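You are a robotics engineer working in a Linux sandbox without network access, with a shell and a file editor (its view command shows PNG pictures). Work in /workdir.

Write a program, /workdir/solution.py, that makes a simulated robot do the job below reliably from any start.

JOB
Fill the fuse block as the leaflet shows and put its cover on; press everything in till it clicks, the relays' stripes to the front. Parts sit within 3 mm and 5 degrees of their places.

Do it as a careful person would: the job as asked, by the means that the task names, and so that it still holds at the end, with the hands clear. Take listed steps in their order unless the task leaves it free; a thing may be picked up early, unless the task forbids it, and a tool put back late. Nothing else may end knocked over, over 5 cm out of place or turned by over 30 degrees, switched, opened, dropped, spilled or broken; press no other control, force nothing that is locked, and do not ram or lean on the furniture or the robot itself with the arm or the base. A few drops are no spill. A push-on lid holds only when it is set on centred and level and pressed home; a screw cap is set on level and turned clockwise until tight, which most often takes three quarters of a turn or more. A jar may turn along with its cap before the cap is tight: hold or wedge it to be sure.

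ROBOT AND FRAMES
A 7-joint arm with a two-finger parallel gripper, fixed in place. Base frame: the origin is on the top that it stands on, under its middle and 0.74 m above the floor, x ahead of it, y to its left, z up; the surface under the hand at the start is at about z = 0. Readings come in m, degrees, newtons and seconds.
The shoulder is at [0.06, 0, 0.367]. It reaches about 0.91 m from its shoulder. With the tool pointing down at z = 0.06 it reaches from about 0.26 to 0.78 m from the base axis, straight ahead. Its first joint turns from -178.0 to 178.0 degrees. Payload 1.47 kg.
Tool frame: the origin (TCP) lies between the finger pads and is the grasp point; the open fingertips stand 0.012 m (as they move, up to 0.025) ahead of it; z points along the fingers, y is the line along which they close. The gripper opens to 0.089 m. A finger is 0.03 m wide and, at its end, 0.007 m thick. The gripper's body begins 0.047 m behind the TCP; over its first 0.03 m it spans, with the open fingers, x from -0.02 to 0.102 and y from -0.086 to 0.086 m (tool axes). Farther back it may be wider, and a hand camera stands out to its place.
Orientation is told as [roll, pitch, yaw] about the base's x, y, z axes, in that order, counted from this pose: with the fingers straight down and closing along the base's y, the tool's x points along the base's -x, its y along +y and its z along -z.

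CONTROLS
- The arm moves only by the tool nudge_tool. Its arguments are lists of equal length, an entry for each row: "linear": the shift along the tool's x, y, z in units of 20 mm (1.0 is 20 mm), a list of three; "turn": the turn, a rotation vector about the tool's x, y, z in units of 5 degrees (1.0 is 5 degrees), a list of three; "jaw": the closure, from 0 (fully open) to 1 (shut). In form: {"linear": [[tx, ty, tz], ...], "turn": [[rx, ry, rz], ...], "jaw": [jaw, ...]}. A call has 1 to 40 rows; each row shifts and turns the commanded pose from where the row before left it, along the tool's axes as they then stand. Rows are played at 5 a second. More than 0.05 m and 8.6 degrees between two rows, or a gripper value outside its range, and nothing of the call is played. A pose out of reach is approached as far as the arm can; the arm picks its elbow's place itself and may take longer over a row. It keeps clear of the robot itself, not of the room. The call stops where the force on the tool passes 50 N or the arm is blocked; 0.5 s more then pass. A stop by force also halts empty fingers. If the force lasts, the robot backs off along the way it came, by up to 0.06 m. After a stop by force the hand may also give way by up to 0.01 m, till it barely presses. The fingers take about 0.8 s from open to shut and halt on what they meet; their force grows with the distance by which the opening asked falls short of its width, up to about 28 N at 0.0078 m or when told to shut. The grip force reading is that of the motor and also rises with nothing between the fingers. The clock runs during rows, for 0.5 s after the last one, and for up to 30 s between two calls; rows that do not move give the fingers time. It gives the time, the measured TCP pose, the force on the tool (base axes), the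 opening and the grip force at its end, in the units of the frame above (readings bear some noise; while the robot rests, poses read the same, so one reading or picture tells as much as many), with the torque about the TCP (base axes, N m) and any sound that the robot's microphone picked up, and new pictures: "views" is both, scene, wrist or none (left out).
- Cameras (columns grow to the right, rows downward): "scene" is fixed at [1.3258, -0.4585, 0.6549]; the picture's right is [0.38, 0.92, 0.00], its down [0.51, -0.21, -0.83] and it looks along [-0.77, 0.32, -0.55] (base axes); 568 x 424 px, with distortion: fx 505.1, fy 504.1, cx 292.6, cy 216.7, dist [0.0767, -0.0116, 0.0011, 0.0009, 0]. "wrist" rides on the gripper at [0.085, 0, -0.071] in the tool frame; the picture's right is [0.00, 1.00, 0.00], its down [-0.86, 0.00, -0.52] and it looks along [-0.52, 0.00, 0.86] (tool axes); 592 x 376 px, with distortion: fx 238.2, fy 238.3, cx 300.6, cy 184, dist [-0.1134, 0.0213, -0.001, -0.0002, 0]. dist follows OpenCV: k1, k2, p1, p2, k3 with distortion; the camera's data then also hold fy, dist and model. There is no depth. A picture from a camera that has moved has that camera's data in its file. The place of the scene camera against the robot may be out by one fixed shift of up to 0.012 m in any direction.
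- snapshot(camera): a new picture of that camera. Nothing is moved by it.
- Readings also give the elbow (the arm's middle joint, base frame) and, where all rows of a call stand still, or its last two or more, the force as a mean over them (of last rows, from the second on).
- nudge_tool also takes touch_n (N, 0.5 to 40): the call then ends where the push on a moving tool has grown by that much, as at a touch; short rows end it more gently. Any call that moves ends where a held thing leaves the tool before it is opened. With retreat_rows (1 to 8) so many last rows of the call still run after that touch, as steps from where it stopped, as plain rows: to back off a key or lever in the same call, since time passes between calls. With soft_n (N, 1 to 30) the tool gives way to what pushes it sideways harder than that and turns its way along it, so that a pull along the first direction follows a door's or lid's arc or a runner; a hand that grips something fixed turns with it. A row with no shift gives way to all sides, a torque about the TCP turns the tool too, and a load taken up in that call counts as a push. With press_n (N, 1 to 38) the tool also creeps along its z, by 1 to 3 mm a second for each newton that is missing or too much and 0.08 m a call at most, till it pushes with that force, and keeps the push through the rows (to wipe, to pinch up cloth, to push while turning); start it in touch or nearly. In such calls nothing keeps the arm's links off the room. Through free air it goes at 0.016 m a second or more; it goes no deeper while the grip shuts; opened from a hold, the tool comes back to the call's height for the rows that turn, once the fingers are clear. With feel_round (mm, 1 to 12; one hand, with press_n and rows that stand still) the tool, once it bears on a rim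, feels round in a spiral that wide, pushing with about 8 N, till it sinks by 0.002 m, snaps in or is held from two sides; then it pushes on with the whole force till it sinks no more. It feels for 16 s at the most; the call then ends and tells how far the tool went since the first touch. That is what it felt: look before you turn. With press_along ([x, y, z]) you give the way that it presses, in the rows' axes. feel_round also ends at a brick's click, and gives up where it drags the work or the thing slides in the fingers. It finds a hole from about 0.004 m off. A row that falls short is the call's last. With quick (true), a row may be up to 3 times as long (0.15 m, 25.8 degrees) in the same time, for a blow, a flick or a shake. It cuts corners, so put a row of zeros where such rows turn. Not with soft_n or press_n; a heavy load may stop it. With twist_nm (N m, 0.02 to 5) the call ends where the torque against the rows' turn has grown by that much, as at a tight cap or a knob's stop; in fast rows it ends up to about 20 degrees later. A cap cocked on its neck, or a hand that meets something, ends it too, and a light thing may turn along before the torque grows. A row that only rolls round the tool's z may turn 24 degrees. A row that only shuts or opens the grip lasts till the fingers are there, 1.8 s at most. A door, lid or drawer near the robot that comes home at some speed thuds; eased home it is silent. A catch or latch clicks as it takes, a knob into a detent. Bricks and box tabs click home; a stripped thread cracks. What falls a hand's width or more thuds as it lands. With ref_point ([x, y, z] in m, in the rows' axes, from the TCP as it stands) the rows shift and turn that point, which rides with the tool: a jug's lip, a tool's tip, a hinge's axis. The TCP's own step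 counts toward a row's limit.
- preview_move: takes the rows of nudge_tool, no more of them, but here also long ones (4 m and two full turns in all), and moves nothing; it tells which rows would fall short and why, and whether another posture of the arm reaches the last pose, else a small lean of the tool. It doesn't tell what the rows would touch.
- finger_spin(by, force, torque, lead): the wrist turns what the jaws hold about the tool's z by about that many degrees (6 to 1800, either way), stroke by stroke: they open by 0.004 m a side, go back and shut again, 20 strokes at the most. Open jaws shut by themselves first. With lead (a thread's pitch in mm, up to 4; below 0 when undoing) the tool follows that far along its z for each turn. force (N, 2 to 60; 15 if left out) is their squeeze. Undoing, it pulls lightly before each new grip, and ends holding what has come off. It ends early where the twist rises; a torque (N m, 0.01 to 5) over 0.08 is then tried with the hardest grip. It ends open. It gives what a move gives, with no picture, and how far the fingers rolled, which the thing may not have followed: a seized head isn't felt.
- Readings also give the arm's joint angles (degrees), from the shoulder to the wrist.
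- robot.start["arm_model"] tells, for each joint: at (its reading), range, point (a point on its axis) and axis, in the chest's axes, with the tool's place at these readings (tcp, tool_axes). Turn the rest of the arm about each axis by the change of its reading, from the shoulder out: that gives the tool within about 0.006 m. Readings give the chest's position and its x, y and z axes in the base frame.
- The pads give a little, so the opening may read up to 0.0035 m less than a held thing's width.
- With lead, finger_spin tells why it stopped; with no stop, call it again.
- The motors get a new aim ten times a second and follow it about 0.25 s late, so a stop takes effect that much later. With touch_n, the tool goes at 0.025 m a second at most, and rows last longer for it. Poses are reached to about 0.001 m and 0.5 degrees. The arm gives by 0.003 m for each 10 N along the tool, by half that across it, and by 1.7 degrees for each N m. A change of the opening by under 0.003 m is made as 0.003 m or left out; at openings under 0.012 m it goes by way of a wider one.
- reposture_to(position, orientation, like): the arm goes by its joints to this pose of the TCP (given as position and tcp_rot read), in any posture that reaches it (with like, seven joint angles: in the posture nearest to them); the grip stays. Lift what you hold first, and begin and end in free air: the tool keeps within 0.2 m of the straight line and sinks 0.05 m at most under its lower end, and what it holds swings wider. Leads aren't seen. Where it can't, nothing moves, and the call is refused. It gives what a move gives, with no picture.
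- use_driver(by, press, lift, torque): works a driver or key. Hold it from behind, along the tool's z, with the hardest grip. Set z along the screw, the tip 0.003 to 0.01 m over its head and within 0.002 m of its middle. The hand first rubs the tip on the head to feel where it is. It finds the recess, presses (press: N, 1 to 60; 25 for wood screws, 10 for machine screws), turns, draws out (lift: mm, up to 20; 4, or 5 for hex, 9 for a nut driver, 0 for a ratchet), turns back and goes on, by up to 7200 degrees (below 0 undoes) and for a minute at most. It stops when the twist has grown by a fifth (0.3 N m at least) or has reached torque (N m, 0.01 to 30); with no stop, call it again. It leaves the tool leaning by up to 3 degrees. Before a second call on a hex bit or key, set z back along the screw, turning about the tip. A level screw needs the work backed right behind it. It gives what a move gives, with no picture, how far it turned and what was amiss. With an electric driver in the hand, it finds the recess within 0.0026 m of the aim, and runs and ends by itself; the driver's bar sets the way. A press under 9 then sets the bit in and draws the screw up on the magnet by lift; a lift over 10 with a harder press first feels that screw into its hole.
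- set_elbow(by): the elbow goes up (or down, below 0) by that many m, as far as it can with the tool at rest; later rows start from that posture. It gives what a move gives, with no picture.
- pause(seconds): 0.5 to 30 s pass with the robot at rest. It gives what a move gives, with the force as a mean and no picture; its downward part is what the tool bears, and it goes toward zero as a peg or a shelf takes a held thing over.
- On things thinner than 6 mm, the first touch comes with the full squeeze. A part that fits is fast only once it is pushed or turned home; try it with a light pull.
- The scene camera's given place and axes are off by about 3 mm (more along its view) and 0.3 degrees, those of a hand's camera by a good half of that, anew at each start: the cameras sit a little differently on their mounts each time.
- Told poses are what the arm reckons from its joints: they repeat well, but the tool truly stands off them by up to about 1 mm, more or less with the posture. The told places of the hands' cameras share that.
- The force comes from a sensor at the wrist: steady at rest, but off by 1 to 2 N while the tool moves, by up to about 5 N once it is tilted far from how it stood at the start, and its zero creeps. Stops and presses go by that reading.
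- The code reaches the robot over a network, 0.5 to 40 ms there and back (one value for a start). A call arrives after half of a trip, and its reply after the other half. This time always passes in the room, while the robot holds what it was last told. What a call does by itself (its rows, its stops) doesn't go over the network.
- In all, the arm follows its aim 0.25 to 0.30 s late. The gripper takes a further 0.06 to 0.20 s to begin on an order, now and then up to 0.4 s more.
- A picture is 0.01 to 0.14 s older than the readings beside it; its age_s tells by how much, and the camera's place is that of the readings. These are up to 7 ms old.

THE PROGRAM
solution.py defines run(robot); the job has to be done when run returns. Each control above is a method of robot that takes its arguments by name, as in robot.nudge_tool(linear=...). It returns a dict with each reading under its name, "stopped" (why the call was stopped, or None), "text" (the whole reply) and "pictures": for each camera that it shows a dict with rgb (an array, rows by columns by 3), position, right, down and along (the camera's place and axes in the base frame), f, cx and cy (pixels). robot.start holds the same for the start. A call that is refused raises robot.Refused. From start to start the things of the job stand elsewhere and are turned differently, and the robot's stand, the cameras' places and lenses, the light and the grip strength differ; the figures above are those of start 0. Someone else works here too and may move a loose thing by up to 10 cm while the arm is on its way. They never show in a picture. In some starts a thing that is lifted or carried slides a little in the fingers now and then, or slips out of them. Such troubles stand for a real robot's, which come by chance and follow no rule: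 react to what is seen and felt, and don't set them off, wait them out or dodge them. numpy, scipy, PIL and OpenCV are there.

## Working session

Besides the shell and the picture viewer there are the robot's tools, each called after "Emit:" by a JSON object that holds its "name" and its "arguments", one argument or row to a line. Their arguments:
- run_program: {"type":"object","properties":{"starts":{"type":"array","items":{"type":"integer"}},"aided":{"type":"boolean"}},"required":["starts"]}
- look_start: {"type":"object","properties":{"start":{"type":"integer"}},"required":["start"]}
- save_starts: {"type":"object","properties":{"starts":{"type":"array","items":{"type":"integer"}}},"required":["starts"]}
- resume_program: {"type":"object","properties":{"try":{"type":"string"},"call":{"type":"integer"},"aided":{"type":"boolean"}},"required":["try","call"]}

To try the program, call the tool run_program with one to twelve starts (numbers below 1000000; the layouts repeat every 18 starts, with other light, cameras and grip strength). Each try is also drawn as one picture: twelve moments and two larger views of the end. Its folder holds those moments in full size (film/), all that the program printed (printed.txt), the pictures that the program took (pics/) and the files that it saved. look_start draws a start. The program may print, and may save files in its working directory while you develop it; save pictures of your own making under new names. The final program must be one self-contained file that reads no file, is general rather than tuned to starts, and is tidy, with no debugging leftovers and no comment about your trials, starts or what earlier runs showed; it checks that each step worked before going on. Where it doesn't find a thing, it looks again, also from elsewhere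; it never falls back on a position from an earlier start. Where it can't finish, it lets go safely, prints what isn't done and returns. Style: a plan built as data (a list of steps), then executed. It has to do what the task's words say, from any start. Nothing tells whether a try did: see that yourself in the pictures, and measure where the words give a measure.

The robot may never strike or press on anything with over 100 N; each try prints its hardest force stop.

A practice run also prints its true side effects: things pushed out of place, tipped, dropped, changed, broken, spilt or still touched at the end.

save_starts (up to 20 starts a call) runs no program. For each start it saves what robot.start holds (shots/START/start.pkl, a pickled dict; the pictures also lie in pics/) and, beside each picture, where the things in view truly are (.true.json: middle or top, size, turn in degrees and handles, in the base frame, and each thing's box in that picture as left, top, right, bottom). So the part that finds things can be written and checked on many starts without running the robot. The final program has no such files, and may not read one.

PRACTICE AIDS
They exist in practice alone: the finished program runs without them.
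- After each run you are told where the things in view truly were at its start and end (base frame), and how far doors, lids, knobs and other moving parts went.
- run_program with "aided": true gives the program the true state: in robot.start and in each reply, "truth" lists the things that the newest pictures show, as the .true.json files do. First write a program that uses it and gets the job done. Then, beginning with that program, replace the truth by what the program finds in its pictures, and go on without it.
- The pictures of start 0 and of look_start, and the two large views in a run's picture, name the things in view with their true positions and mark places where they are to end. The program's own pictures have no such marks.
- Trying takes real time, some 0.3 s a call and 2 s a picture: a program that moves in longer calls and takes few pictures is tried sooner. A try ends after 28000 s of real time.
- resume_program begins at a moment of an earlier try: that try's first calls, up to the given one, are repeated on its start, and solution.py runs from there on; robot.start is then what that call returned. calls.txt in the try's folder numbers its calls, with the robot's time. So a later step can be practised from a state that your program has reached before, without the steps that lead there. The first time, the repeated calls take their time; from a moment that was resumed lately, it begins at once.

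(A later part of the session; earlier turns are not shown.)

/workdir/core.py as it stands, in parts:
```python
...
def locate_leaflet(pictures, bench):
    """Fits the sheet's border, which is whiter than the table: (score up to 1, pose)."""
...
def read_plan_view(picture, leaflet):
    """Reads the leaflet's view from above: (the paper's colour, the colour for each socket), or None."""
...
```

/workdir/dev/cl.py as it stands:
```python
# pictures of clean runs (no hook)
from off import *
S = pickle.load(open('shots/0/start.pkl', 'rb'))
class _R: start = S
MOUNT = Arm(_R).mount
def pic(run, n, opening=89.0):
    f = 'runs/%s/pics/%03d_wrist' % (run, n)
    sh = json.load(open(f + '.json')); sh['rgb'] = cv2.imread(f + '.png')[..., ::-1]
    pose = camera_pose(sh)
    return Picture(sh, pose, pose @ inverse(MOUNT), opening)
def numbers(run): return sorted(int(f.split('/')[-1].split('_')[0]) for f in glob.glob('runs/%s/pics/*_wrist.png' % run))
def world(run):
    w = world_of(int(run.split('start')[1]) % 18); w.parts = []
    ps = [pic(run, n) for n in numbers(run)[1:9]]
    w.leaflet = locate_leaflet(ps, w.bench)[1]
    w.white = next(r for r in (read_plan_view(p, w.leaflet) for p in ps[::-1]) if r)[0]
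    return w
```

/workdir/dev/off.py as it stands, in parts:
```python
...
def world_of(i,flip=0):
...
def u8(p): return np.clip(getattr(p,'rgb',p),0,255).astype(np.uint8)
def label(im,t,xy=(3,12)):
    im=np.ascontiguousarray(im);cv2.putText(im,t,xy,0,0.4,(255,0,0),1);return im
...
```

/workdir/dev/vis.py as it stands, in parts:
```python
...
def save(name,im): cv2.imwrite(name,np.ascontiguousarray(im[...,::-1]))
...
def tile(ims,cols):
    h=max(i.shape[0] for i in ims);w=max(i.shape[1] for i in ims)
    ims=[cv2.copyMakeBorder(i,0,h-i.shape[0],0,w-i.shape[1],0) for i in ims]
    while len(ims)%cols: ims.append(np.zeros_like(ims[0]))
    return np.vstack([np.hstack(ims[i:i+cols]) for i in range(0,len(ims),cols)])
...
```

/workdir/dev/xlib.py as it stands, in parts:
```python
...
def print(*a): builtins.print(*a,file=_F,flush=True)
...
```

```bash
cd /workdir
cat src/5_picture.py src/6_parts.py; cat dev/c7.py; ls runs/042_start95/pics | wc -l
```

```text
# ---------------------------------------------------------------- pictures

class Picture:
    """A picture with its camera. tool and opening are given for the hand's camera."""

    def __init__(self, shot, pose, tool=None, opening=None):
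        self.shot, self.pose, self.tool, self.opening = shot, pose, tool, opening
        self.rgb = np.array(shot['rgb'], np.float32)
        self.focal = np.array([shot['f'], shot.get('fy', shot['f'])])
        self.centre = np.array([shot['cx'], shot['cy']])
        self.lens = np.array(shot.get('dist', np.zeros(5)), float)
        rows, columns = (np.arange(0.5, size, 2) for size in self.rgb.shape[:2])
        self.rays = np.float32(self.ray(np.dstack(np.meshgrid(columns, rows)))).transpose(2, 0, 1).copy()
        self.hand = np.zeros(self.rgb.shape[:2], bool) if tool is None else self.hand_mask()
        self.slopes, self.shares = {}, {}

    @property
    def eye(self):
        return self.pose[:3, 3]

    def remounted(self, mount):
        return Picture(self.shot, self.tool @ mount, self.tool, self.opening)

    def project(self, points, pose=None):
        local = apply(inverse(self.pose if pose is None else pose), points)
        x, y = np.moveaxis(local[..., :2] / np.maximum(local[..., 2:], 1), -1, 0)
        k1, k2, p1, p2, k3 = self.lens
        r = np.minimum(x * x + y * y, 3)
        gain = 1 + r * (k1 + r * (k2 + r * k3))
        x, y = np.clip(x, -20, 20), np.clip(y, -20, 20)
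        return np.stack([x * gain + 2 * p1 * x * y + p2 * (r + 2 * x * x),
                         y * gain + 2 * p2 * x * y + p1 * (r + 2 * y * y)], -1) * self.focal + self.centre

    def ray(self, pixels):
        pixels = np.asarray(pixels, float)
        flat = cv2.undistortPointsIter(((pixels - self.centre) / self.focal).reshape(-1, 1, 2), np.eye(3), self.lens,
                                       None, None, (cv2.TERM_CRITERIA_COUNT, 20, 0)).reshape(pixels.shape)
        return np.concatenate([flat, np.ones_like(flat[..., :1])], -1) @ self.pose[:3, :3].T

    def hit(self, pixels, z):
        """Where the pixels' rays meet the level plane at height z."""
        ray = self.ray(pixels)
        return self.eye + ray * (z - self.eye[2]) / np.minimum(ray[..., 2:], -1e-3)

    def without_hand(self, image):
        image = np.array(image, np.float32)
        image[self.hand] = np.nan
        return image

    def sample(self, points, image=None):
        """The image's values at points in space; NaN outside of the picture and behind the hand."""
        return lookup(self.without_hand(self.rgb if image is None else image), self.project(points))

    def flatten(self, plane, half, step, image=None):
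        """The picture as it lies on the x-y plane of a frame; columns follow x and rows follow y."""
        x, y = np.meshgrid(*(np.arange(-round(h / step), round(h / step) + 1) * step for h in half))
        return self.sample(apply(plane, np.dstack([x, y, 0 * x])), image)

    def gradients(self, sigma):
        """The colour gradients along columns and rows, relative to the local brightness; NaN behind the hand."""
        if sigma not in self.slopes:
            smooth, light = blur(self.rgb, sigma), blur(brightness(self.rgb), 4)[..., None] + 25
            self.slopes[sigma] = [self.without_hand(np.gradient(smooth, axis=axis) / light) for axis in (1, 0)]
        return self.slopes[sigma]

    def covered(self, boxes, extra=0.0):
        """The pixels in which the boxes, grown by extra, stand in front of the table."""
        mask = np.zeros(self.rays.shape[1:], bool)
        for box in boxes:
            half = np.float32(np.array(box.half) + box.rounding + extra)[:, None, None]
            eye = np.float32(apply(inverse(box.pose), self.eye))[:, None, None]
            pace = 1 / (np.tensordot(np.float32(box.pose[:3, :3].T), self.rays, 1) + np.float32(1e-9))
            enter, leave = (-eye * pace - half * np.abs(pace)).max(0), (-eye * pace + half * np.abs(pace)).min(0)
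            mask |= (enter < leave) & (leave > 0) & (self.eye[2] + enter * self.rays[2] > -1)
        return cv2.resize(np.uint8(mask), self.rgb.shape[1::-1], interpolation=cv2.INTER_NEAREST) > 0

    def hand_mask(self):
        finger = [slab((-15, 15), (0, 7.5), (-16, 0)), slab((-15, 15), (0, 13), (-50, -14)),
                  slab((-15, 15), (-1, 24), (-62, -35)), slab((-12, 12), (-4, 46), (-90, -50))]
        boxes = [slab((-33, 33), (-62, 62), (-120, -48))]
        for turn in (0, 180):
            boxes += [box.at(level(0, 0, 0, turn) @ level(0, self.opening / 2, tip_z(self.opening))) for box in finger]
        return self.covered([box.at(self.tool) for box in boxes], 0.8)


def lookup(image, pixels):
    rows = pixels.astype(np.float32).reshape(len(pixels), -1, 2)
    values = cv2.remap(image, rows, None, cv2.INTER_LINEAR, borderValue=(np.nan,) * 3)
    return values.reshape(pixels.shape[:-1] + image.shape[2:])


def brightness(rgb):
    return rgb.mean(-1)


def blur(image, sigma):
    return cv2.GaussianBlur(np.asarray(image, np.float32), (0, 0), sigma)


def peak(scores):
    """The highest score and its (column, row), refined between pixels."""
    _, best, _, (column, row) = cv2.minMaxLoc(scores)
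    place = np.array([column, row], float)
    for axis, line, i in ((0, scores[row], column), (1, scores[:, column], row)):
        if 0 < i < len(line) - 1:
            place[axis] += (line[i + 1] - line[i - 1]) / (2 * (2 * best - line[i + 1] - line[i - 1]) + 1e-9)
    return best, place


def stencil(patches, half, step, yaw=0.0):
    """An image, laid out as Picture.flatten does it, that is 1 within the rectangles (x, y, width, depth)."""
    x, y = np.meshgrid(*(np.arange(-round(h / step), round(h / step) + 1) * step for h in half))
    x, y, _ = np.moveaxis(np.dstack([x, y, 0 * x]) @ rot(2, yaw), -1, 0)
    image = np.zeros(x.shape, np.float32)
    for px, py, width, depth in patches:
        inside = np.clip(np.minimum(width / 2 - np.abs(x - px), depth / 2 - np.abs(y - py)) / step + 0.5, 0, 1)
        image = np.maximum(image, inside.astype(np.float32))
    return image


def footprint(box, extra=0.0):
    return (*box.pose[:2, 3], 2 * (box.half[0] + extra), 2 * (box.half[1] + extra))


# ---------------------------------------------------------------- finding the block

def blade_slots(places):
    return [(x + side * 8.28, y, 9.4, 2.2) for x, y in places for side in (-1, 1)]


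BLOCK_SLOTS = blade_slots((s.x, s.y) for s in FUSE_SOCKETS) + [
    (s.x + x, s.y + y, width, depth) for s in RELAY_SOCKETS
    for x, y, width, depth in ((-8.55, 0, 2.2, 7.8), (8.55, 0, 2.2, 7.8), (0, 8.55, 7.8, 2.2), (0, -7.6, 2.2, 7.8))]


def rough_bench(picture):
    """The best match for a dark block between two wooden holders: (score up to 1, bench pose)."""
    step, plane, half = 5.0, level(250, 0, 20), (950, 950)
    value, (red, green, _) = picture.rgb.max(2), np.moveaxis(blur(picture.rgb, 1) + 10, -1, 0)
    dark, redness = value < 0.45 * np.percentile(value, 75), np.log(red / green)
    wood = np.clip((redness - np.median(redness[~dark]) - 0.05) / 0.08, 0, 1) * ~dark
    maps = [np.nan_to_num(picture.flatten(plane, half, step, mask)) for mask in (dark, wood, wood)]
    best = (0.0, None)
    for yaw in range(0, 360, 4):
        scores = []
        for seen, box in zip(maps, (BLOCK[0], FUSE_HOLDER, RELAY_HOLDER)):
            inner, outer = (stencil([footprint(box, extra)], (310, 310), step, yaw) for extra in (0, 25))
            scores.append(cv2.filter2D(seen, -1, inner / inner.sum() - (outer - inner) / (outer - inner).sum()))
        score, place = peak(np.minimum(scores[0], 1.4 * scores[1] + scores[2]) * 0.4 + 0.2 * sum(scores))
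        if score > best[0]:
            best = (score, level(*(place * step - half + plane[:2, 3]), 0, yaw))
    return best


def match_pattern(picture, plane, slots, reach=16.0):
    """Lays the whole pattern of slots on the picture: (correlation, corrected plane)."""
    step = 0.5
    half = np.abs(np.array(slots)[:, :2]).max(0).round() + 8
    light = np.log(picture.flatten(plane, half + reach, step, brightness(picture.rgb)) + 10)
    light = np.nan_to_num(light, nan=float(np.nanmin(light)))
    darker = np.minimum(cv2.morphologyEx(blur(light, 1), cv2.MORPH_BLACKHAT, np.ones((11, 11))), 0.7)
    best = (0.0, plane)
    for yaw in np.arange(-5, 5.1, 0.5):
        score, place = peak(cv2.matchTemplate(darker, blur(stencil(slots, half, step, yaw), 1.2), cv2.TM_CCOEFF_NORMED))
        if score > best[0]:
            best = (score, plane @ level(*(place * step - reach), 0, yaw))
    return best


def match_slots(picture, plane, slots):
    """Rows of (x, y, column, row) for the slots that are plainly seen near where the plane puts them."""
    step, reach, rows, grey = 0.2, 1.6, [], brightness(picture.rgb)
    for x, y, width, depth in slots:
        here, half = plane @ level(x, y), np.array([width, depth]) / 2 + 1.3
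        half = np.round(half / step) * step
        sight = picture.eye - here[:3, 3]
        patch = picture.flatten(here, half + reach, step, grey)
        if np.isnan(patch).any() or sight[2] < 0.8 * np.linalg.norm(sight):
            continue
        template = -blur(stencil([(0, 0, width, depth)], half, step), 3)
        score, place = peak(cv2.matchTemplate(patch, template, cv2.TM_CCOEFF_NORMED))
        shift = place * step - reach
        if score > 0.65 and np.abs(shift).max() < reach - step:
            rows.append((x, y, *picture.project(apply(here, (*shift, 0)))))
    return np.array(rows).reshape(-1, 4)


def calibrate(pictures, bench, mount):
    """Fits the block, the fuse holder and the camera's mount to the slots seen in several pictures.

    Each picture may have been taken a little off its told place. Returns the three poses and the number of
    block slots that agree with them.
    """
    holder = bench @ level(*FUSE_HOLDER.pose[:2, 3])
    patterns = ((bench, DECK_Z, BLOCK_SLOTS), (holder, HOLDER_Z, blade_slots(HOLDER_SLOTS)))
    seen = []
    for (number, picture), (which, (pose, z, slots)) in itertools.product(enumerate(pictures), enumerate(patterns)):
        if np.isfinite(picture.sample(pose[None, :3, 3] + Z * z)).all():
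            score, plane = match_pattern(picture, moved(pose, Z * z), slots)
            rows = match_slots(picture, plane, slots) if score > 0.25 else []
            if len(rows) > 3:
                seen.append((number, which, np.column_stack([rows[:, :2], np.full(len(rows), z)]), rows[:, 2:]))

    def unpack(v):
        block = bench @ level(*v[:4])
        return block, block @ level(*FUSE_HOLDER.pose[:2, 3]) @ level(*v[4:6]), nudged(mount, v[6:12])

    def errors(v):
        poses, slack = unpack(v), v[12:].reshape(-1, 3)
        cameras = [moved(picture.tool, shift) @ poses[2] for picture, shift in zip(pictures, slack)]
        return [pictures[number].project(apply(poses[which], points), cameras[number]) - pixels
                for number, which, points, pixels in seen]

    doubt = np.r_[50, 50, 0.25, 20, 1, 1, [1.5] * 3, [0.15] * 3, [0.5, 0.5, 0.3] * len(pictures)]
    fit = least_squares(lambda v: np.concatenate([e.ravel() for e in errors(v)] + [0.5 * v / doubt]), 0 * doubt,
                        x_scale=doubt, loss='soft_l1', f_scale=0.6)
    agreeing = sum((np.linalg.norm(e, axis=1) < 1.2).sum() for e, entry in zip(errors(fit.x), seen) if entry[1] == 0)
    return (*unpack(fit.x), agreeing)


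# ---------------------------------------------------------------- the leaflet

PLAN_VIEW = level(126, 71)
HUES = {'red': 358, 'orange': 24, 'yellow': 48, 'green': 130, 'blue': 222, 'purple': 273}


def locate_leaflet(pictures, bench):
    """Fits the sheet's border, which is whiter than the table: (score up to 1, pose)."""
    foot = [(x, 6, 0, 1) for x in np.linspace(-200, 200, 21)]
    sides = [(-210 * inward, y, inward, 0) for inward in (1, -1) for y in np.linspace(12, 100, 8)]
    border = np.array(foot + sides, float)
    pairs = apply(SHEET_PLANE, [np.column_stack([border[:, :2] + by * border[:, 2:], np.zeros(len(border))])
                                for by in (4, -4)])
    blues = [np.log(blur(picture.rgb[..., 2], 0.7) + 20) for picture in pictures]

    def scores(guesses):
        turned = np.einsum('mij,snj->msni', rot(2, guesses[:, 2]), pairs)
        points = apply(bench, turned + (guesses * (1, 1, 0))[:, None, None])
        steps = -np.diff([picture.sample(points, blue) for picture, blue in zip(pictures, blues)], axis=2)[:, :, 0]
        count = np.maximum(np.isfinite(steps).sum((0, 2)), len(border) * 0.7)
        return np.nansum(np.clip(steps / 0.2, -0.5, 1), axis=(0, 2)) / count

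    best = np.array([30.0, 205.0, 0.0])
    for reach, step in (((210, 90, 14), (30, 3, 1)), ((150, 9, 1.5), (3, 1.5, 0.5)), ((4, 3, 0.6), (1, 0.5, 0.2))):
        guesses = best + grid(*(np.arange(-r, r + s / 2, s) for r, s in zip(reach, step)))
        merit = scores(guesses)
        best = guesses[merit >= merit.max() - 0.003].mean(0) if step[0] == 1 else guesses[merit.argmax()]
    return merit.max(), bench @ level(best[0], best[1], 0, best[2])


def hue_distance(hue, colour):
    return np.abs((hue - HUES[colour] + 180) % 360 - 180)


def read_plan_view(picture, leaflet):
    """Reads the leaflet's view from above: (the paper's colour, the colour for each socket), or None."""
    step, reach, half = 0.5, 20, np.array([62, 47])
    plane = leaflet @ SHEET_PLANE @ PLAN_VIEW
    dark = np.nan_to_num(picture.flatten(plane, half + reach, step, -brightness(picture.rgb)), nan=-picture.rgb.max())
    score, place, scale = max(((*peak(cv2.matchTemplate(dark, stencil([(0, 0, 182 * scale, 131 * scale)], half, step),
                                                        cv2.TM_CCOEFF_NORMED)), scale)
                               for scale in np.arange(0.5, 0.66, 0.01)), key=lambda match: match[0])
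    plane = plane @ level(*(place * step - reach))

    def colour_at(xs, ys):
        return np.median(picture.sample(apply(plane, grid(xs, ys, (0,)) * scale)), axis=0)

    paper = colour_at(range(-80, 81, 10), (-78, 74))
    seen = np.array([colour_at(s.x + np.linspace(-8, 8, 9), s.y + np.linspace(-1, 1, 3) * s.kind.half[1] / 3)
                     for s in SOCKETS])
    if score < 0.6 or np.isnan(seen).any() or np.isnan(paper).any():
        return None
    hue, saturation, value = cv2.cvtColor(np.float32(seen / paper)[None], cv2.COLOR_RGB2HSV)[0].T
    colours = {}
    for socket, h, s, v in zip(SOCKETS, hue, saturation, value):
        choices = [colour for colour in HUES if KIND_OF[colour] is socket.kind]
        plain = socket.kind is RELAY and s < 0.2
        colours[socket] = ('grey' if v > 0.35 else 'black') if plain else min(choices, key=lambda c: hue_distance(h, c))
    return paper / paper.mean(), colours


# ---------------------------------------------------------------- seeing the parts

def box_edges(box, weight=1.0):
    """Rows of (start, end, two adjoining faces, weight). A face is its normal times its width beside the edge."""
< truncated lines 286-408 >
...d, pictures, colour, pixel):
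    """The pose of a part that is seen at a pixel of the first picture, if it stands in one of the holders."""
    kind = KIND_OF[colour]
    origin, places = {RELAY: (world.bench, RELAY_RACK), FUSE: (world.holder, HOLDER_SLOTS), COVER: (None, [])}[kind]
    for x, y in places:
        pose = origin @ level(x, y, HOLDER_Z + kind.half[2])
        if np.linalg.norm(pictures[0].hit(pixel, pose[2, 3] + 3)[:2] - pose[:2, 3]) < 12:
            pose = max(directions(pictures, colour, pose), key=lambda fit: fit[0])[1]
            return pose if any(convincing(picture, colour, pose) for picture in pictures) else None
    return None


def resting_guesses(world, picture, kind, pixel, upended=False):
    """Ways in which a part that is seen at a pixel may rest; their yaw is still open."""
    guesses = []
    for axes in USUAL_RESTS[kind] + [INVERTED, ON_EDGE] * upended:
        height = kind.resting_z(axes)
        for ground in (0.0, kind.seat_z + 1 - height) if kind is COVER else (0.0, HOLDER_Z):
            place = picture.hit(pixel, ground + height + 0.3 * kind.half @ np.abs(axes[2])) * (1, 1, 0)
            if abs(ground_z(world, place) - ground) < (12 if kind is COVER else 5) or ground == 0:
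                guesses.append(frame(place + Z * (ground + height), axes))
    return guesses


def fit_part(pictures, colour, guesses):
    """The best of the guesses in every direction: (its lead over any other way of resting, pose)."""
    fits, shifts = [], np.arange(-7.5, 8, 2.5)
    for guess in guesses:
        span = 90 if KIND_OF[colour] is RELAY and rest_of(guess) != 'lying' else 180
        for first in range(0, span, 45):
            poses = varied(guess, grid(shifts, shifts, (0,), (0,), (0,), np.arange(first, first + 45, 7.5)))
            rough = poses[evidence(pictures, colour, poses, pins=False, sigma=1.6).argmax()]
            _, pose = refine(pictures, colour, rough, (1.5, 1.5, 0, 0, 0, 5), pins=False, rounds=4)
            fits += directions(pictures, colour, pose)
    fits.sort(key=lambda fit: -fit[0])
    others = [merit for merit, pose in fits if np.linalg.norm(turn_between(pose, fits[0][1])) > 40]
    return fits[0][0] - max(others, default=0.0), fits[0][1]


def directions(pictures, colour, pose):
    """(evidence, pose) for each way round in which a body with this outline may be meant."""
    kind = KIND_OF[colour]
    if rest_of(pose) == 'lying':
        rolls = range(0, 360, 90) if kind is RELAY else (0,)
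        return [(evidence(pictures, colour, np.array([turned @ level(0, 0, 0, roll) for roll in rolls])).max(), turned)
                for turned in (pose, pose @ frame(axes=rot(1, 180)))]
    merit = evidence(pictures, colour, pose[None], pins=False)[0]
    if kind is not RELAY or rest_of(pose) == 'inverted':
        return [(merit, pose)]
    return [(merit + 20 * sum(max(top_match(picture, colour, turned) - 0.5, -0.1) for picture in pictures), turned)
            for turned in (pose @ level(0, 0, 0, turn) for turn in range(0, 360, 90))]


def colour_masks(picture, world):
    """For each colour of a part, the pixels that show it on the table; and the pixels that may show a loose part."""
    rgb = blur(picture.rgb / world.white, 0.7)
    hue, saturation, value = np.moveaxis(cv2.cvtColor(rgb, cv2.COLOR_RGB2HSV), -1, 0)
    table = picture.covered([WORK_TOP.at(world.bench)])
    seated = [box for part in world.parts if part.seated for box in part.boxes()]
    table &= ~picture.hand & ~picture.covered(world.furniture(), 3)
    free = table & ~picture.covered(seated, 3)
    block = picture.covered([box.at(world.bench) for box in BLOCK + COLLARS + [TABS]], 2)
    wood = picture.covered([box.at(world.bench) for box in (FUSE_HOLDER, RELAY_HOLDER)], 2)
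    bare = free & ~block & ~wood
    if bare.sum() < 500:
        return {}, free
    tone, tint = np.median(value[bare]), np.median(saturation[bare])
    vivid = saturation * (value + 10) / tone
    masks = {colour: (hue_distance(hue, colour) < 26) & (saturation > 0.17) & (vivid > 0.13)
             for colour in ('green', 'blue', 'purple')}
    masks['blue'] &= saturation > 0.35
    masks['red'] = (hue_distance(hue, 'red') < 12) & (saturation > 0.17) & (vivid > 0.15)
    warm = vivid > tint + 0.17
    masks['orange'], masks['yellow'] = warm & (hue > 10) & (hue < 36), warm & (hue >= 36) & (hue < 66)
    masks['black'] = (value < 0.3 * tone) & (saturation < 0.4) & ~block
    blueness = blur(np.log((rgb[..., 2] + 10) / (rgb[..., :2].mean(2) + 10)), 1.2)
    bare &= (saturation < tint + 0.15) & (value > 0.5 * tone)
    around = blur(blueness * bare, 30) / (blur(bare, 30) + 1e-6)
    neutral = (blueness > around + 0.4 * tint) & (blueness < 0.2) & (saturation < 0.2)
    masks['grey'] = neutral & (value > 0.35 * tone) & ~block
    picture.shares = {colour: picture.without_hand(blur(masks[colour], 0.8)) for colour in (*HUES, 'grey')}
    for colour in ('orange', 'yellow'):
        masks[colour] &= ~wood | (saturation > 0.8) & (value > 0.8 * tone)
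    return {colour: mask & table for colour, mask in masks.items()}, free


def blobs(world, picture, masks, free):
    """(colour, middle pixel) of each patch that is seen whole and has about the size of a part."""
    found, furniture = [], picture.covered(world.furniture(), 3) & ~picture.hand
    for colour, mask in masks.items():
        hidden = np.pad(~(free | furniture) if colour in HUES else ~free, 1, constant_values=True)
        rim = cv2.dilate(np.uint8(hidden), np.ones((3, 3)))[1:-1, 1:-1] > 0
        gap, speck = {'black': (5, 3), 'grey': (3, 5)}.get(colour, (3, 3))
        mask = cv2.morphologyEx(np.uint8(mask & free), cv2.MORPH_CLOSE, np.ones((gap, gap)))
        mask = cv2.morphologyEx(mask, cv2.MORPH_OPEN, np.ones((speck, speck)))
        count, labels, stats, middles = cv2.connectedComponentsWithStats(mask)
        cut = np.bincount(labels[rim], minlength=count)
        for area, pixel, border in zip(stats[1:, cv2.CC_STAT_AREA], middles[1:], cut[1:]):
            corner, right, down = picture.hit(pixel + np.array([(0, 0), (1, 0), (0, 1)]), 20)
            sight = corner - picture.eye
            size = area * abs(np.cross(right - corner, down - corner) @ sight) / np.linalg.norm(sight)
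            if (np.linalg.norm(sight) < min(520, -2 * sight[2]) and border < 0.7 * np.sqrt(area)
                    and 200 < size < (1100 if KIND_OF[colour] is FUSE else 1900)):
                found.append((colour, pixel))
    return found


def convincing(picture, colour, pose):
    """Whether a picture shows a part of that colour at that pose."""
    kind = KIND_OF[colour]
    if colour in ('grey', 'black') and rest_of(pose) == 'standing':
        return top_match(picture, colour, pose) > 0.5
    share = colour_share(picture, colour, pose[None])[0] if colour in picture.shares else None
    if share is None:
        return clarity(picture, kind, pose) > (0.55 if kind is COVER else 0.62)
    return clarity(picture, kind, pose) > 0.5 and share > (0.5 if colour == 'grey' else 0.4)


def recognise(world, picture, colour, pixel):
    """The part that a patch of colour belongs to, or None. The cover is known by its black handle."""
    pose = racked(world, [picture], colour, pixel)
    if pose is not None:
        return Part(colour, pose, np.linalg.norm(picture.eye - pose[:3, 3]))
    for name in ('clear', colour) if colour == 'black' else (colour,):
        pose = fit_part([picture], name, resting_guesses(world, picture, KIND_OF[name], pixel))[1]
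        part = Part(name, pose, np.linalg.norm(picture.eye - pose[:3, 3]))
        if convincing(picture, name, pose) and Obstacles(world.fixtures()).gap(part.shell()) > -7:
            return part
    return None


def in_plain_view(world, picture, free, part):
    pixels = np.round(picture.project(part.kind.body.at(part.pose).corners(6))).astype(int)
    sight = picture.eye - part.place
    if (pixels < 0).any() or (pixels >= free.shape[::-1]).any() or np.linalg.norm(sight) > min(450, 1.5 * sight[2]):
        return False
    line = balls_of(np.linspace(part.place + Z * 5, picture.eye, 60))
    return free[pixels[:, 1], pixels[:, 0]].all() and Obstacles(world.boxes(without=part)).gap(line) > 0


def is_phantom(world, part, coloured):
    """Whether a part would be inside the cover, or is only the shaded side of one of the coloured parts."""
    if part.kind is COVER:
        return False
    covers = [other.boxes()[1] for other in world.parts if other.kind is COVER]
    if covers and Obstacles(covers).gap(balls_of([part.place])) <= 0:
        return True
    return part.colour not in HUES and any(Obstacles(part.boxes()).gap(other.shell()) < -4 for other in coloured)


def observe(world, picture):
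    """Brings the list of loose parts up to date with a picture."""
    masks, free = colour_masks(picture, world)
    unseen, coloured = [part for part in world.parts if not part.seated], []
    for colour, pixel in blobs(world, picture, masks, free):
        seen = recognise(world, picture, colour, pixel)
        if seen is None:
            continue
        coloured += [seen] if colour in HUES else []
        alike = (part for part in world.parts if part.colour == seen.colour)
        known = next((part for part in alike if apart(part.pose, seen.pose) < 20), None)
        if known is None:
            world.parts.append(seen)
        elif known in unseen:
            unseen.remove(known)
            known.sightings += 1
            if seen.range < known.range or apart(known.pose, seen.pose) > 8 and seen.range < 300:
                known.pose, known.range, known.leaning = seen.pose, seen.range, False
    for part in unseen:
        if masks and in_plain_view(world, picture, free, part):
            pose = refine([picture], part.colour, part.pose, (1, 1, 0, 0, 0, 2), rounds=3)[1]
            if part.sightings < 2 or clarity(picture, part.kind, pose) < 0.58:
                world.parts.remove(part)
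    world.parts[:] = [part for part in world.parts if part.seated or not is_phantom(world, part, coloured)]


def stray_patch(world, picture, colour, swept):
    """Points on a part of a colour that lies on the block, or rests in a way that was not recognised; or None.

    swept: places where such a patch was pushed before. One that is still there may only be a shadow.
    """
    masks, free = colour_masks(picture, world)
    block = picture.covered([box.at(world.bench) for box in BLOCK[1:]], -1) & free
    if not masks or colour not in HUES and block.sum() < 500:
        return None
    if colour in HUES:
        alike = [part for part in world.parts if part.colour in HUES and hue_distance(HUES[part.colour], colour) < 35]
        mask = masks[colour] & ~picture.covered([box for part in alike for box in part.boxes()], 2.5)
    else:
        light = blur(brightness(picture.rgb), 0.7)
        contrast = np.log((light + 5) / (np.median(light[block]) + 5))
        mask = block & (contrast > 0.7 if colour == 'grey' else contrast < -0.45)
    size = 3 if colour in HUES else 9
    count, labels = cv2.connectedComponents(cv2.morphologyEx(np.uint8(mask), cv2.MORPH_OPEN, np.ones((size, size))))
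    best, most = None, 0.0
    for label in range(1, count):
        pixels = np.argwhere(labels == label)[:, ::-1]
        on_block = ground_z(world, picture.hit(pixels.mean(0), STRAY_Z)) >= DECK_Z
        points = picture.hit(pixels, STRAY_Z if on_block else 10)
        sight = picture.eye - points.mean(0)
        area = len(points) * sight[2] ** 2 / picture.focal.prod()
        merit = area / 3 ** sum(np.linalg.norm(points.mean(0) - place) < 8 for place in swept)
        sized = area > 70 and (on_block or np.ptp(points, axis=0).max() < 45)
        if sized and merit > most and sight[2] > 0.75 * np.linalg.norm(sight):
            best, most = points[::1 + len(points) // 60], merit
    return best


def leaning_cover(world, pictures, near):
    """The pose of a cover that has fallen on something, from its dark handle and its edges; or None."""
    points = grid(range(-140, 141, 4), range(-140, 141, 4), range(50, 111, 5)) + near * (1, 1, 0)
    darkness = []
    for picture in pictures:
        light = np.log(brightness(picture.rgb) + 10)
        darkness.append(picture.sample(points.reshape(-1, 13, 3), blur(light, 14) - blur(light, 3)).ravel())
    darkness = np.sort(np.nan_to_num(darkness, nan=0.25), axis=0)[:2].sum(0)
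    darkness[Obstacles(world.boxes()).gaps(balls_of(points)) < 12] = -np.inf
    fits = []
    for _ in range(5):
        place = points[darkness.argmax()]
        darkness[np.linalg.norm(points - place, axis=1) < 30] = -np.inf
        for yaw in range(0, 180, 30):
            pose = level(*place, yaw)
            for sigma, doubt in ((4, (4, 4, 6, 14, 14, 12)), (2, (2, 2, 3, 5, 5, 4)), (0.8, (1, 1, 1.5, 2, 2, 1.5))):
                merit, pose = refine(pictures, 'clear', pose, doubt, count=140, sigma=sigma)
            fits.append((merit, pose))
    pose = max(fits, key=lambda fit: fit[0])[1]
    clear = sum(clarity(picture, COVER, pose) > 0.6 for picture in pictures)
    return pose if clear >= 2 and rest_of(pose) == 'standing' else None


def measure(world, pictures, part):
    """Fits a part to close pictures, and tells whether the way it rests is beyond doubt."""
    pixel = pictures[0].project(part.place)
    pose = racked(world, pictures, part.colour, pixel)
    if pose is not None:
        part.pose, part.leaning = pose, False
        return True
    guesses = resting_guesses(world, pictures[0], part.kind, pixel, upended=part.kind is FUSE)
    lead, pose = fit_part(pictures, part.colour, guesses)
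    merit, part.pose = refine(pictures, part.colour, pose, (0.7, 0.7, 0, 0, 0, 1.5), pins=part.kind is FUSE)
    crowded = Obstacles(world.boxes(without=part)).gap(part.shell()) < 3
    part.leaning, part.range = bool(part.place[2] > 20 and rest_of(part.pose) == 'lying'), 0.0
    if crowded and len(pictures) > 1 and part.kind is not COVER and not part.upended:
        fits = [refine(pictures, part.colour, moved(part.pose, Z * rise), (1.5, 1.5, 2, 10, 10, 4), rounds=9, count=140)
                for rise in (0, 3, 7)]
        tilted, pose = max(fits, key=lambda fit: fit[0])
        differs = pose[2, 3] > part.place[2] + 1.5 or np.linalg.norm(turn_between(part.pose, pose)) > 8
        if tilted > merit + 2 and differs:
            part.pose, part.leaning = pose, True
    return lead > 2.5 and not crowded


def still_there(picture, colour, pose):
    """A lenient check for a part that stands between the fingers and is partly hidden by them."""
    edges = clarity(picture, KIND_OF[colour], pose)
    if colour in picture.shares and colour != 'grey':
        return edges > 0.6 or colour_share(picture, colour, pose[None])[0] > 0.35
    return edges > 0.4


from cl import *
run = sys.argv[1]; ns = numbers(run)[-int(sys.argv[2]):]
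ims = [label(cv2.resize(u8(pic(run, n)), None, fx=.5, fy=.5), str(n)) for n in ns]
vis.save('v/a.png', vis.tile(ims, 4))
196
```

View /workdir/runs/042_start95/film.png

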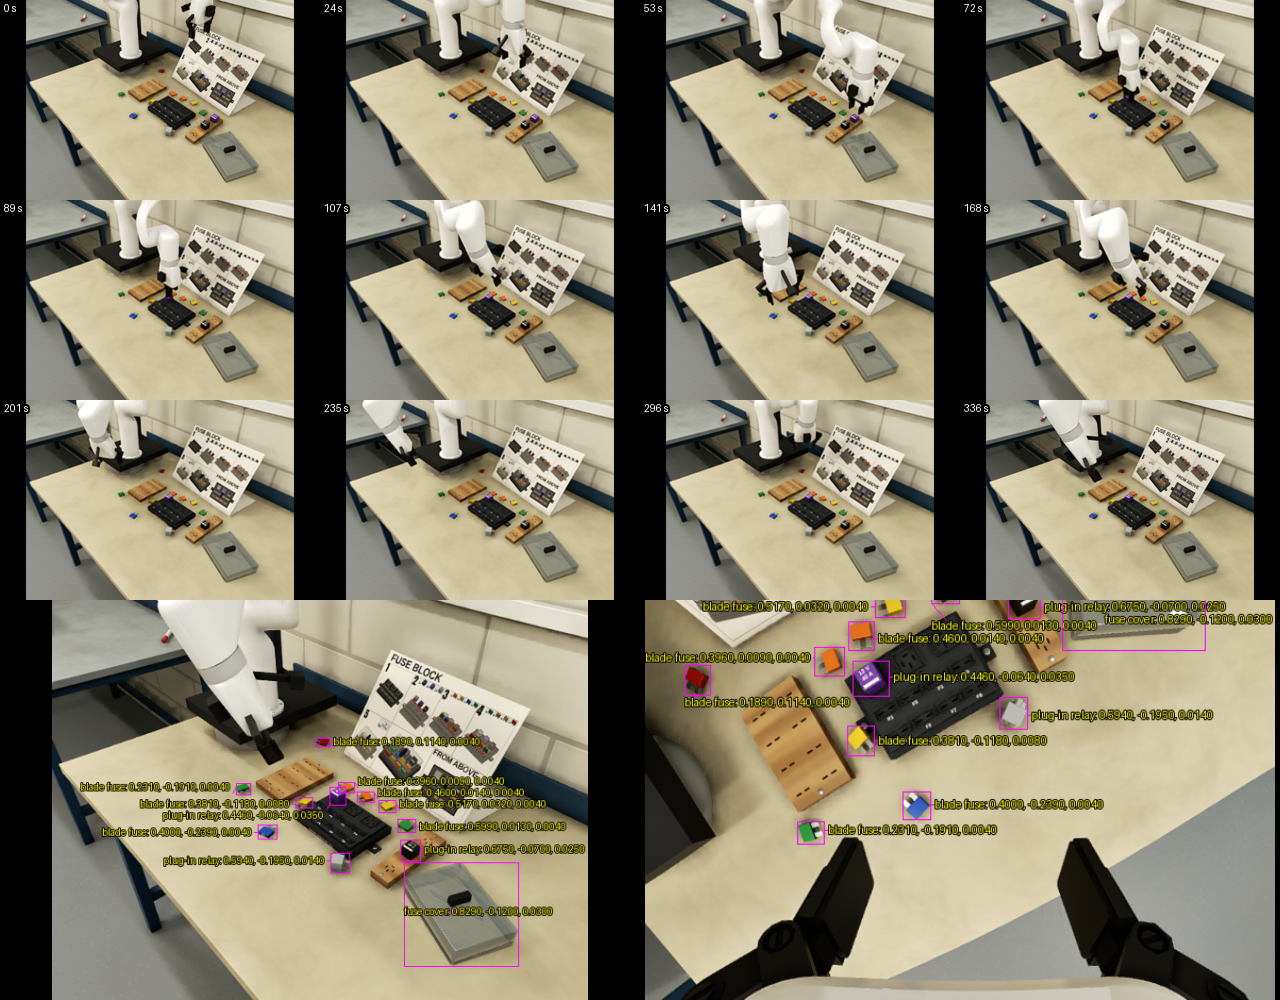

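```bash
cd /workdir; cat dev/off.py; cat > dev/c12.py <<'E'
from cl import *
run = sys.argv[1]
w = world_of(int(run.split('start')[1]) % 18); w.parts = []
ns = numbers(run)[1:9]; ps = [pic(run, n) for n in ns]
w.leaflet = locate_leaflet(ps, w.bench)[1]
for n, p in zip(ns, ps):
    r = read_plan_view(p, w.leaflet)
    print(n, r and (r[0], list(r[1].values())))
vis.save('v/a.png', vis.tile([label(u8(p), str(n)) for n, p in zip(ns, ps)][3:7], 2))
E
PYTHONPATH=dev:$PYTHONPATH python dev/c12.py 042_start95
```

```text
# offline worlds from the truth
import sys,pickle,json,time
sys.path.insert(0,'dev');sys.path.insert(0,'.')
import vis
from core import *
np.set_printoptions(precision=1,suppress=True,linewidth=170)
def world_of(i,flip=0):
    c,y=vis.benchpose(i);w=World(level(c[0]*1e3,c[1]*1e3,0,np.degrees(y)))
    w.leaflet=w.bench@level(30,195);w.holder=w.bench@level(-210,30)
    cols=iter('red orange yellow green blue orange yellow green'.split());rc=iter(['grey','purple','black'])
    for t in vis.truth(i):
        p=np.array(t['centre'])*1e3
        if 'leaflet' in t['name']: w.leaflet=level(p[0],p[1],0,t['yaw'])@level(0,-100)
        elif 'cover' in t['name']: w.parts.append(Part('clear',level(p[0],p[1],50.5,t['yaw'])))
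        elif 'relay' in t['name']:
            if t['tilt']==0: w.parts.append(Part(next(rc),level(p[0],p[1],30.5,t['yaw'])))
            else: w.parts.append(Part(next(rc),frame((p[0],p[1],14),rot(2,t['yaw']+90+flip)@LYING)@frame((0,0,5.5))))
        elif 'fuse' in t['name']:
            lean=np.degrees(np.arcsin((t['foot_top_z'][1]*1e3-9)/30))
            R=rot(2,t['yaw']+flip)@LYING
            w.parts.append(Part(next(cols),frame((p[0],p[1],max(4.45,p[2])),R)@frame((0,0,6.35))))
    return w
import glob,re
def load_run(d,only=None):
    D=pickle.load(open(d+'/log.pkl','rb'));out=[]
    for e in D['pics']:
        if only and not only(e): continue
        sh=dict(e['shot']);sh['rgb']=cv2.imdecode(e['png'],1)[...,::-1]
        p=Picture(sh,e['tool']@D['mount'],e['tool'],e['opening']);p.tag=e['tag'];p.n=e['n'];p.truth=e['truth'];p.expected=e.get('expected');p.colour=e.get('colour');out.append(p)
    D['pictures']=out;D['start']=int(re.search(r'start(\d+)',d).group(1));D['world']=World(D['bench'],D['holder'],D['leaflet'],D.get('white'));D['dir']=d
    return D
def u8(p): return np.clip(getattr(p,'rgb',p),0,255).astype(np.uint8)
def label(im,t,xy=(3,12)):
    im=np.ascontiguousarray(im);cv2.putText(im,t,xy,0,0.4,(255,0,0),1);return im
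DATA=sorted(glob.glob('runs/01[12]_*'),key=lambda d:int(d.split('start')[1]))
def all_truth(D):
    th={}
    for p in D['pictures']:
        for t in p.truth or []: th[(t['name'],tuple(t['centre']))]=t
    return list(th.values())
def full_world(D):
    w=D['world'];t=[t for t in all_truth(D) if 'leaflet' in t['name']][0]
    w.leaflet=level(t['centre'][0]*1e3,t['centre'][1]*1e3,0,t['yaw'])@level(0,-100)
    v=np.vstack([p.sample(apply(w.leaflet@SHEET_PLANE,grid(range(-200,201,10),(10,14),(0,)))) for p in D['pictures']]);v=v[np.isfinite(v).all(1)]
    m=np.median(v,0);w.white=m/m.mean();D['paper']=m
    return w
def draw(im,p,boxes,col,sc=1):
    for b in boxes:
        c=b.corners()
        for i in range(8):
            for j in range(i):
                if (CORNERS[i]!=CORNERS[j]).sum()==1:
                    uv=(p.project(np.linspace(c[i],c[j],6))+.5)*sc-.5
                    cv2.polylines(im,[np.round(uv*16).astype(np.int32)],False,col,1,cv2.LINE_AA,4)
    return im
def state_of(run,n):
    D=pickle.load(open('runs/'+run+'/log.pkl','rb'));S=pickle.load(open('runs/'+run+'/states.pkl','rb'))
    k=max(k for k in S if k<=n);name,parts,layout,opening,near=pickle.loads(S[k])
    w=World(D['bench'],D['holder'],D['leaflet'],D['white']);w.parts=[Part(*p) for p in parts]
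    sock=[s for s in SOCKETS+[COVER_SEAT] if s.name==name][0]
    return D,w,sock,layout.get(name,'clear')
def pose_at(D,n):
    r=D['log'][n-1][2];return frame(np.array(r['position'])*1e3,Rotation.from_euler('xyz',r['tcp_rot'],degrees=True).as_matrix()@FINGERS_DOWN)
4 None
6 None
10 None
12 None
15 None
17 (array([1., 1., 1.], dtype=float32), ['purple', 'purple', 'purple', 'green', 'blue', 'yellow', 'orange', 'red', 'yellow', 'orange', 'green'])
19 None
22 None
```

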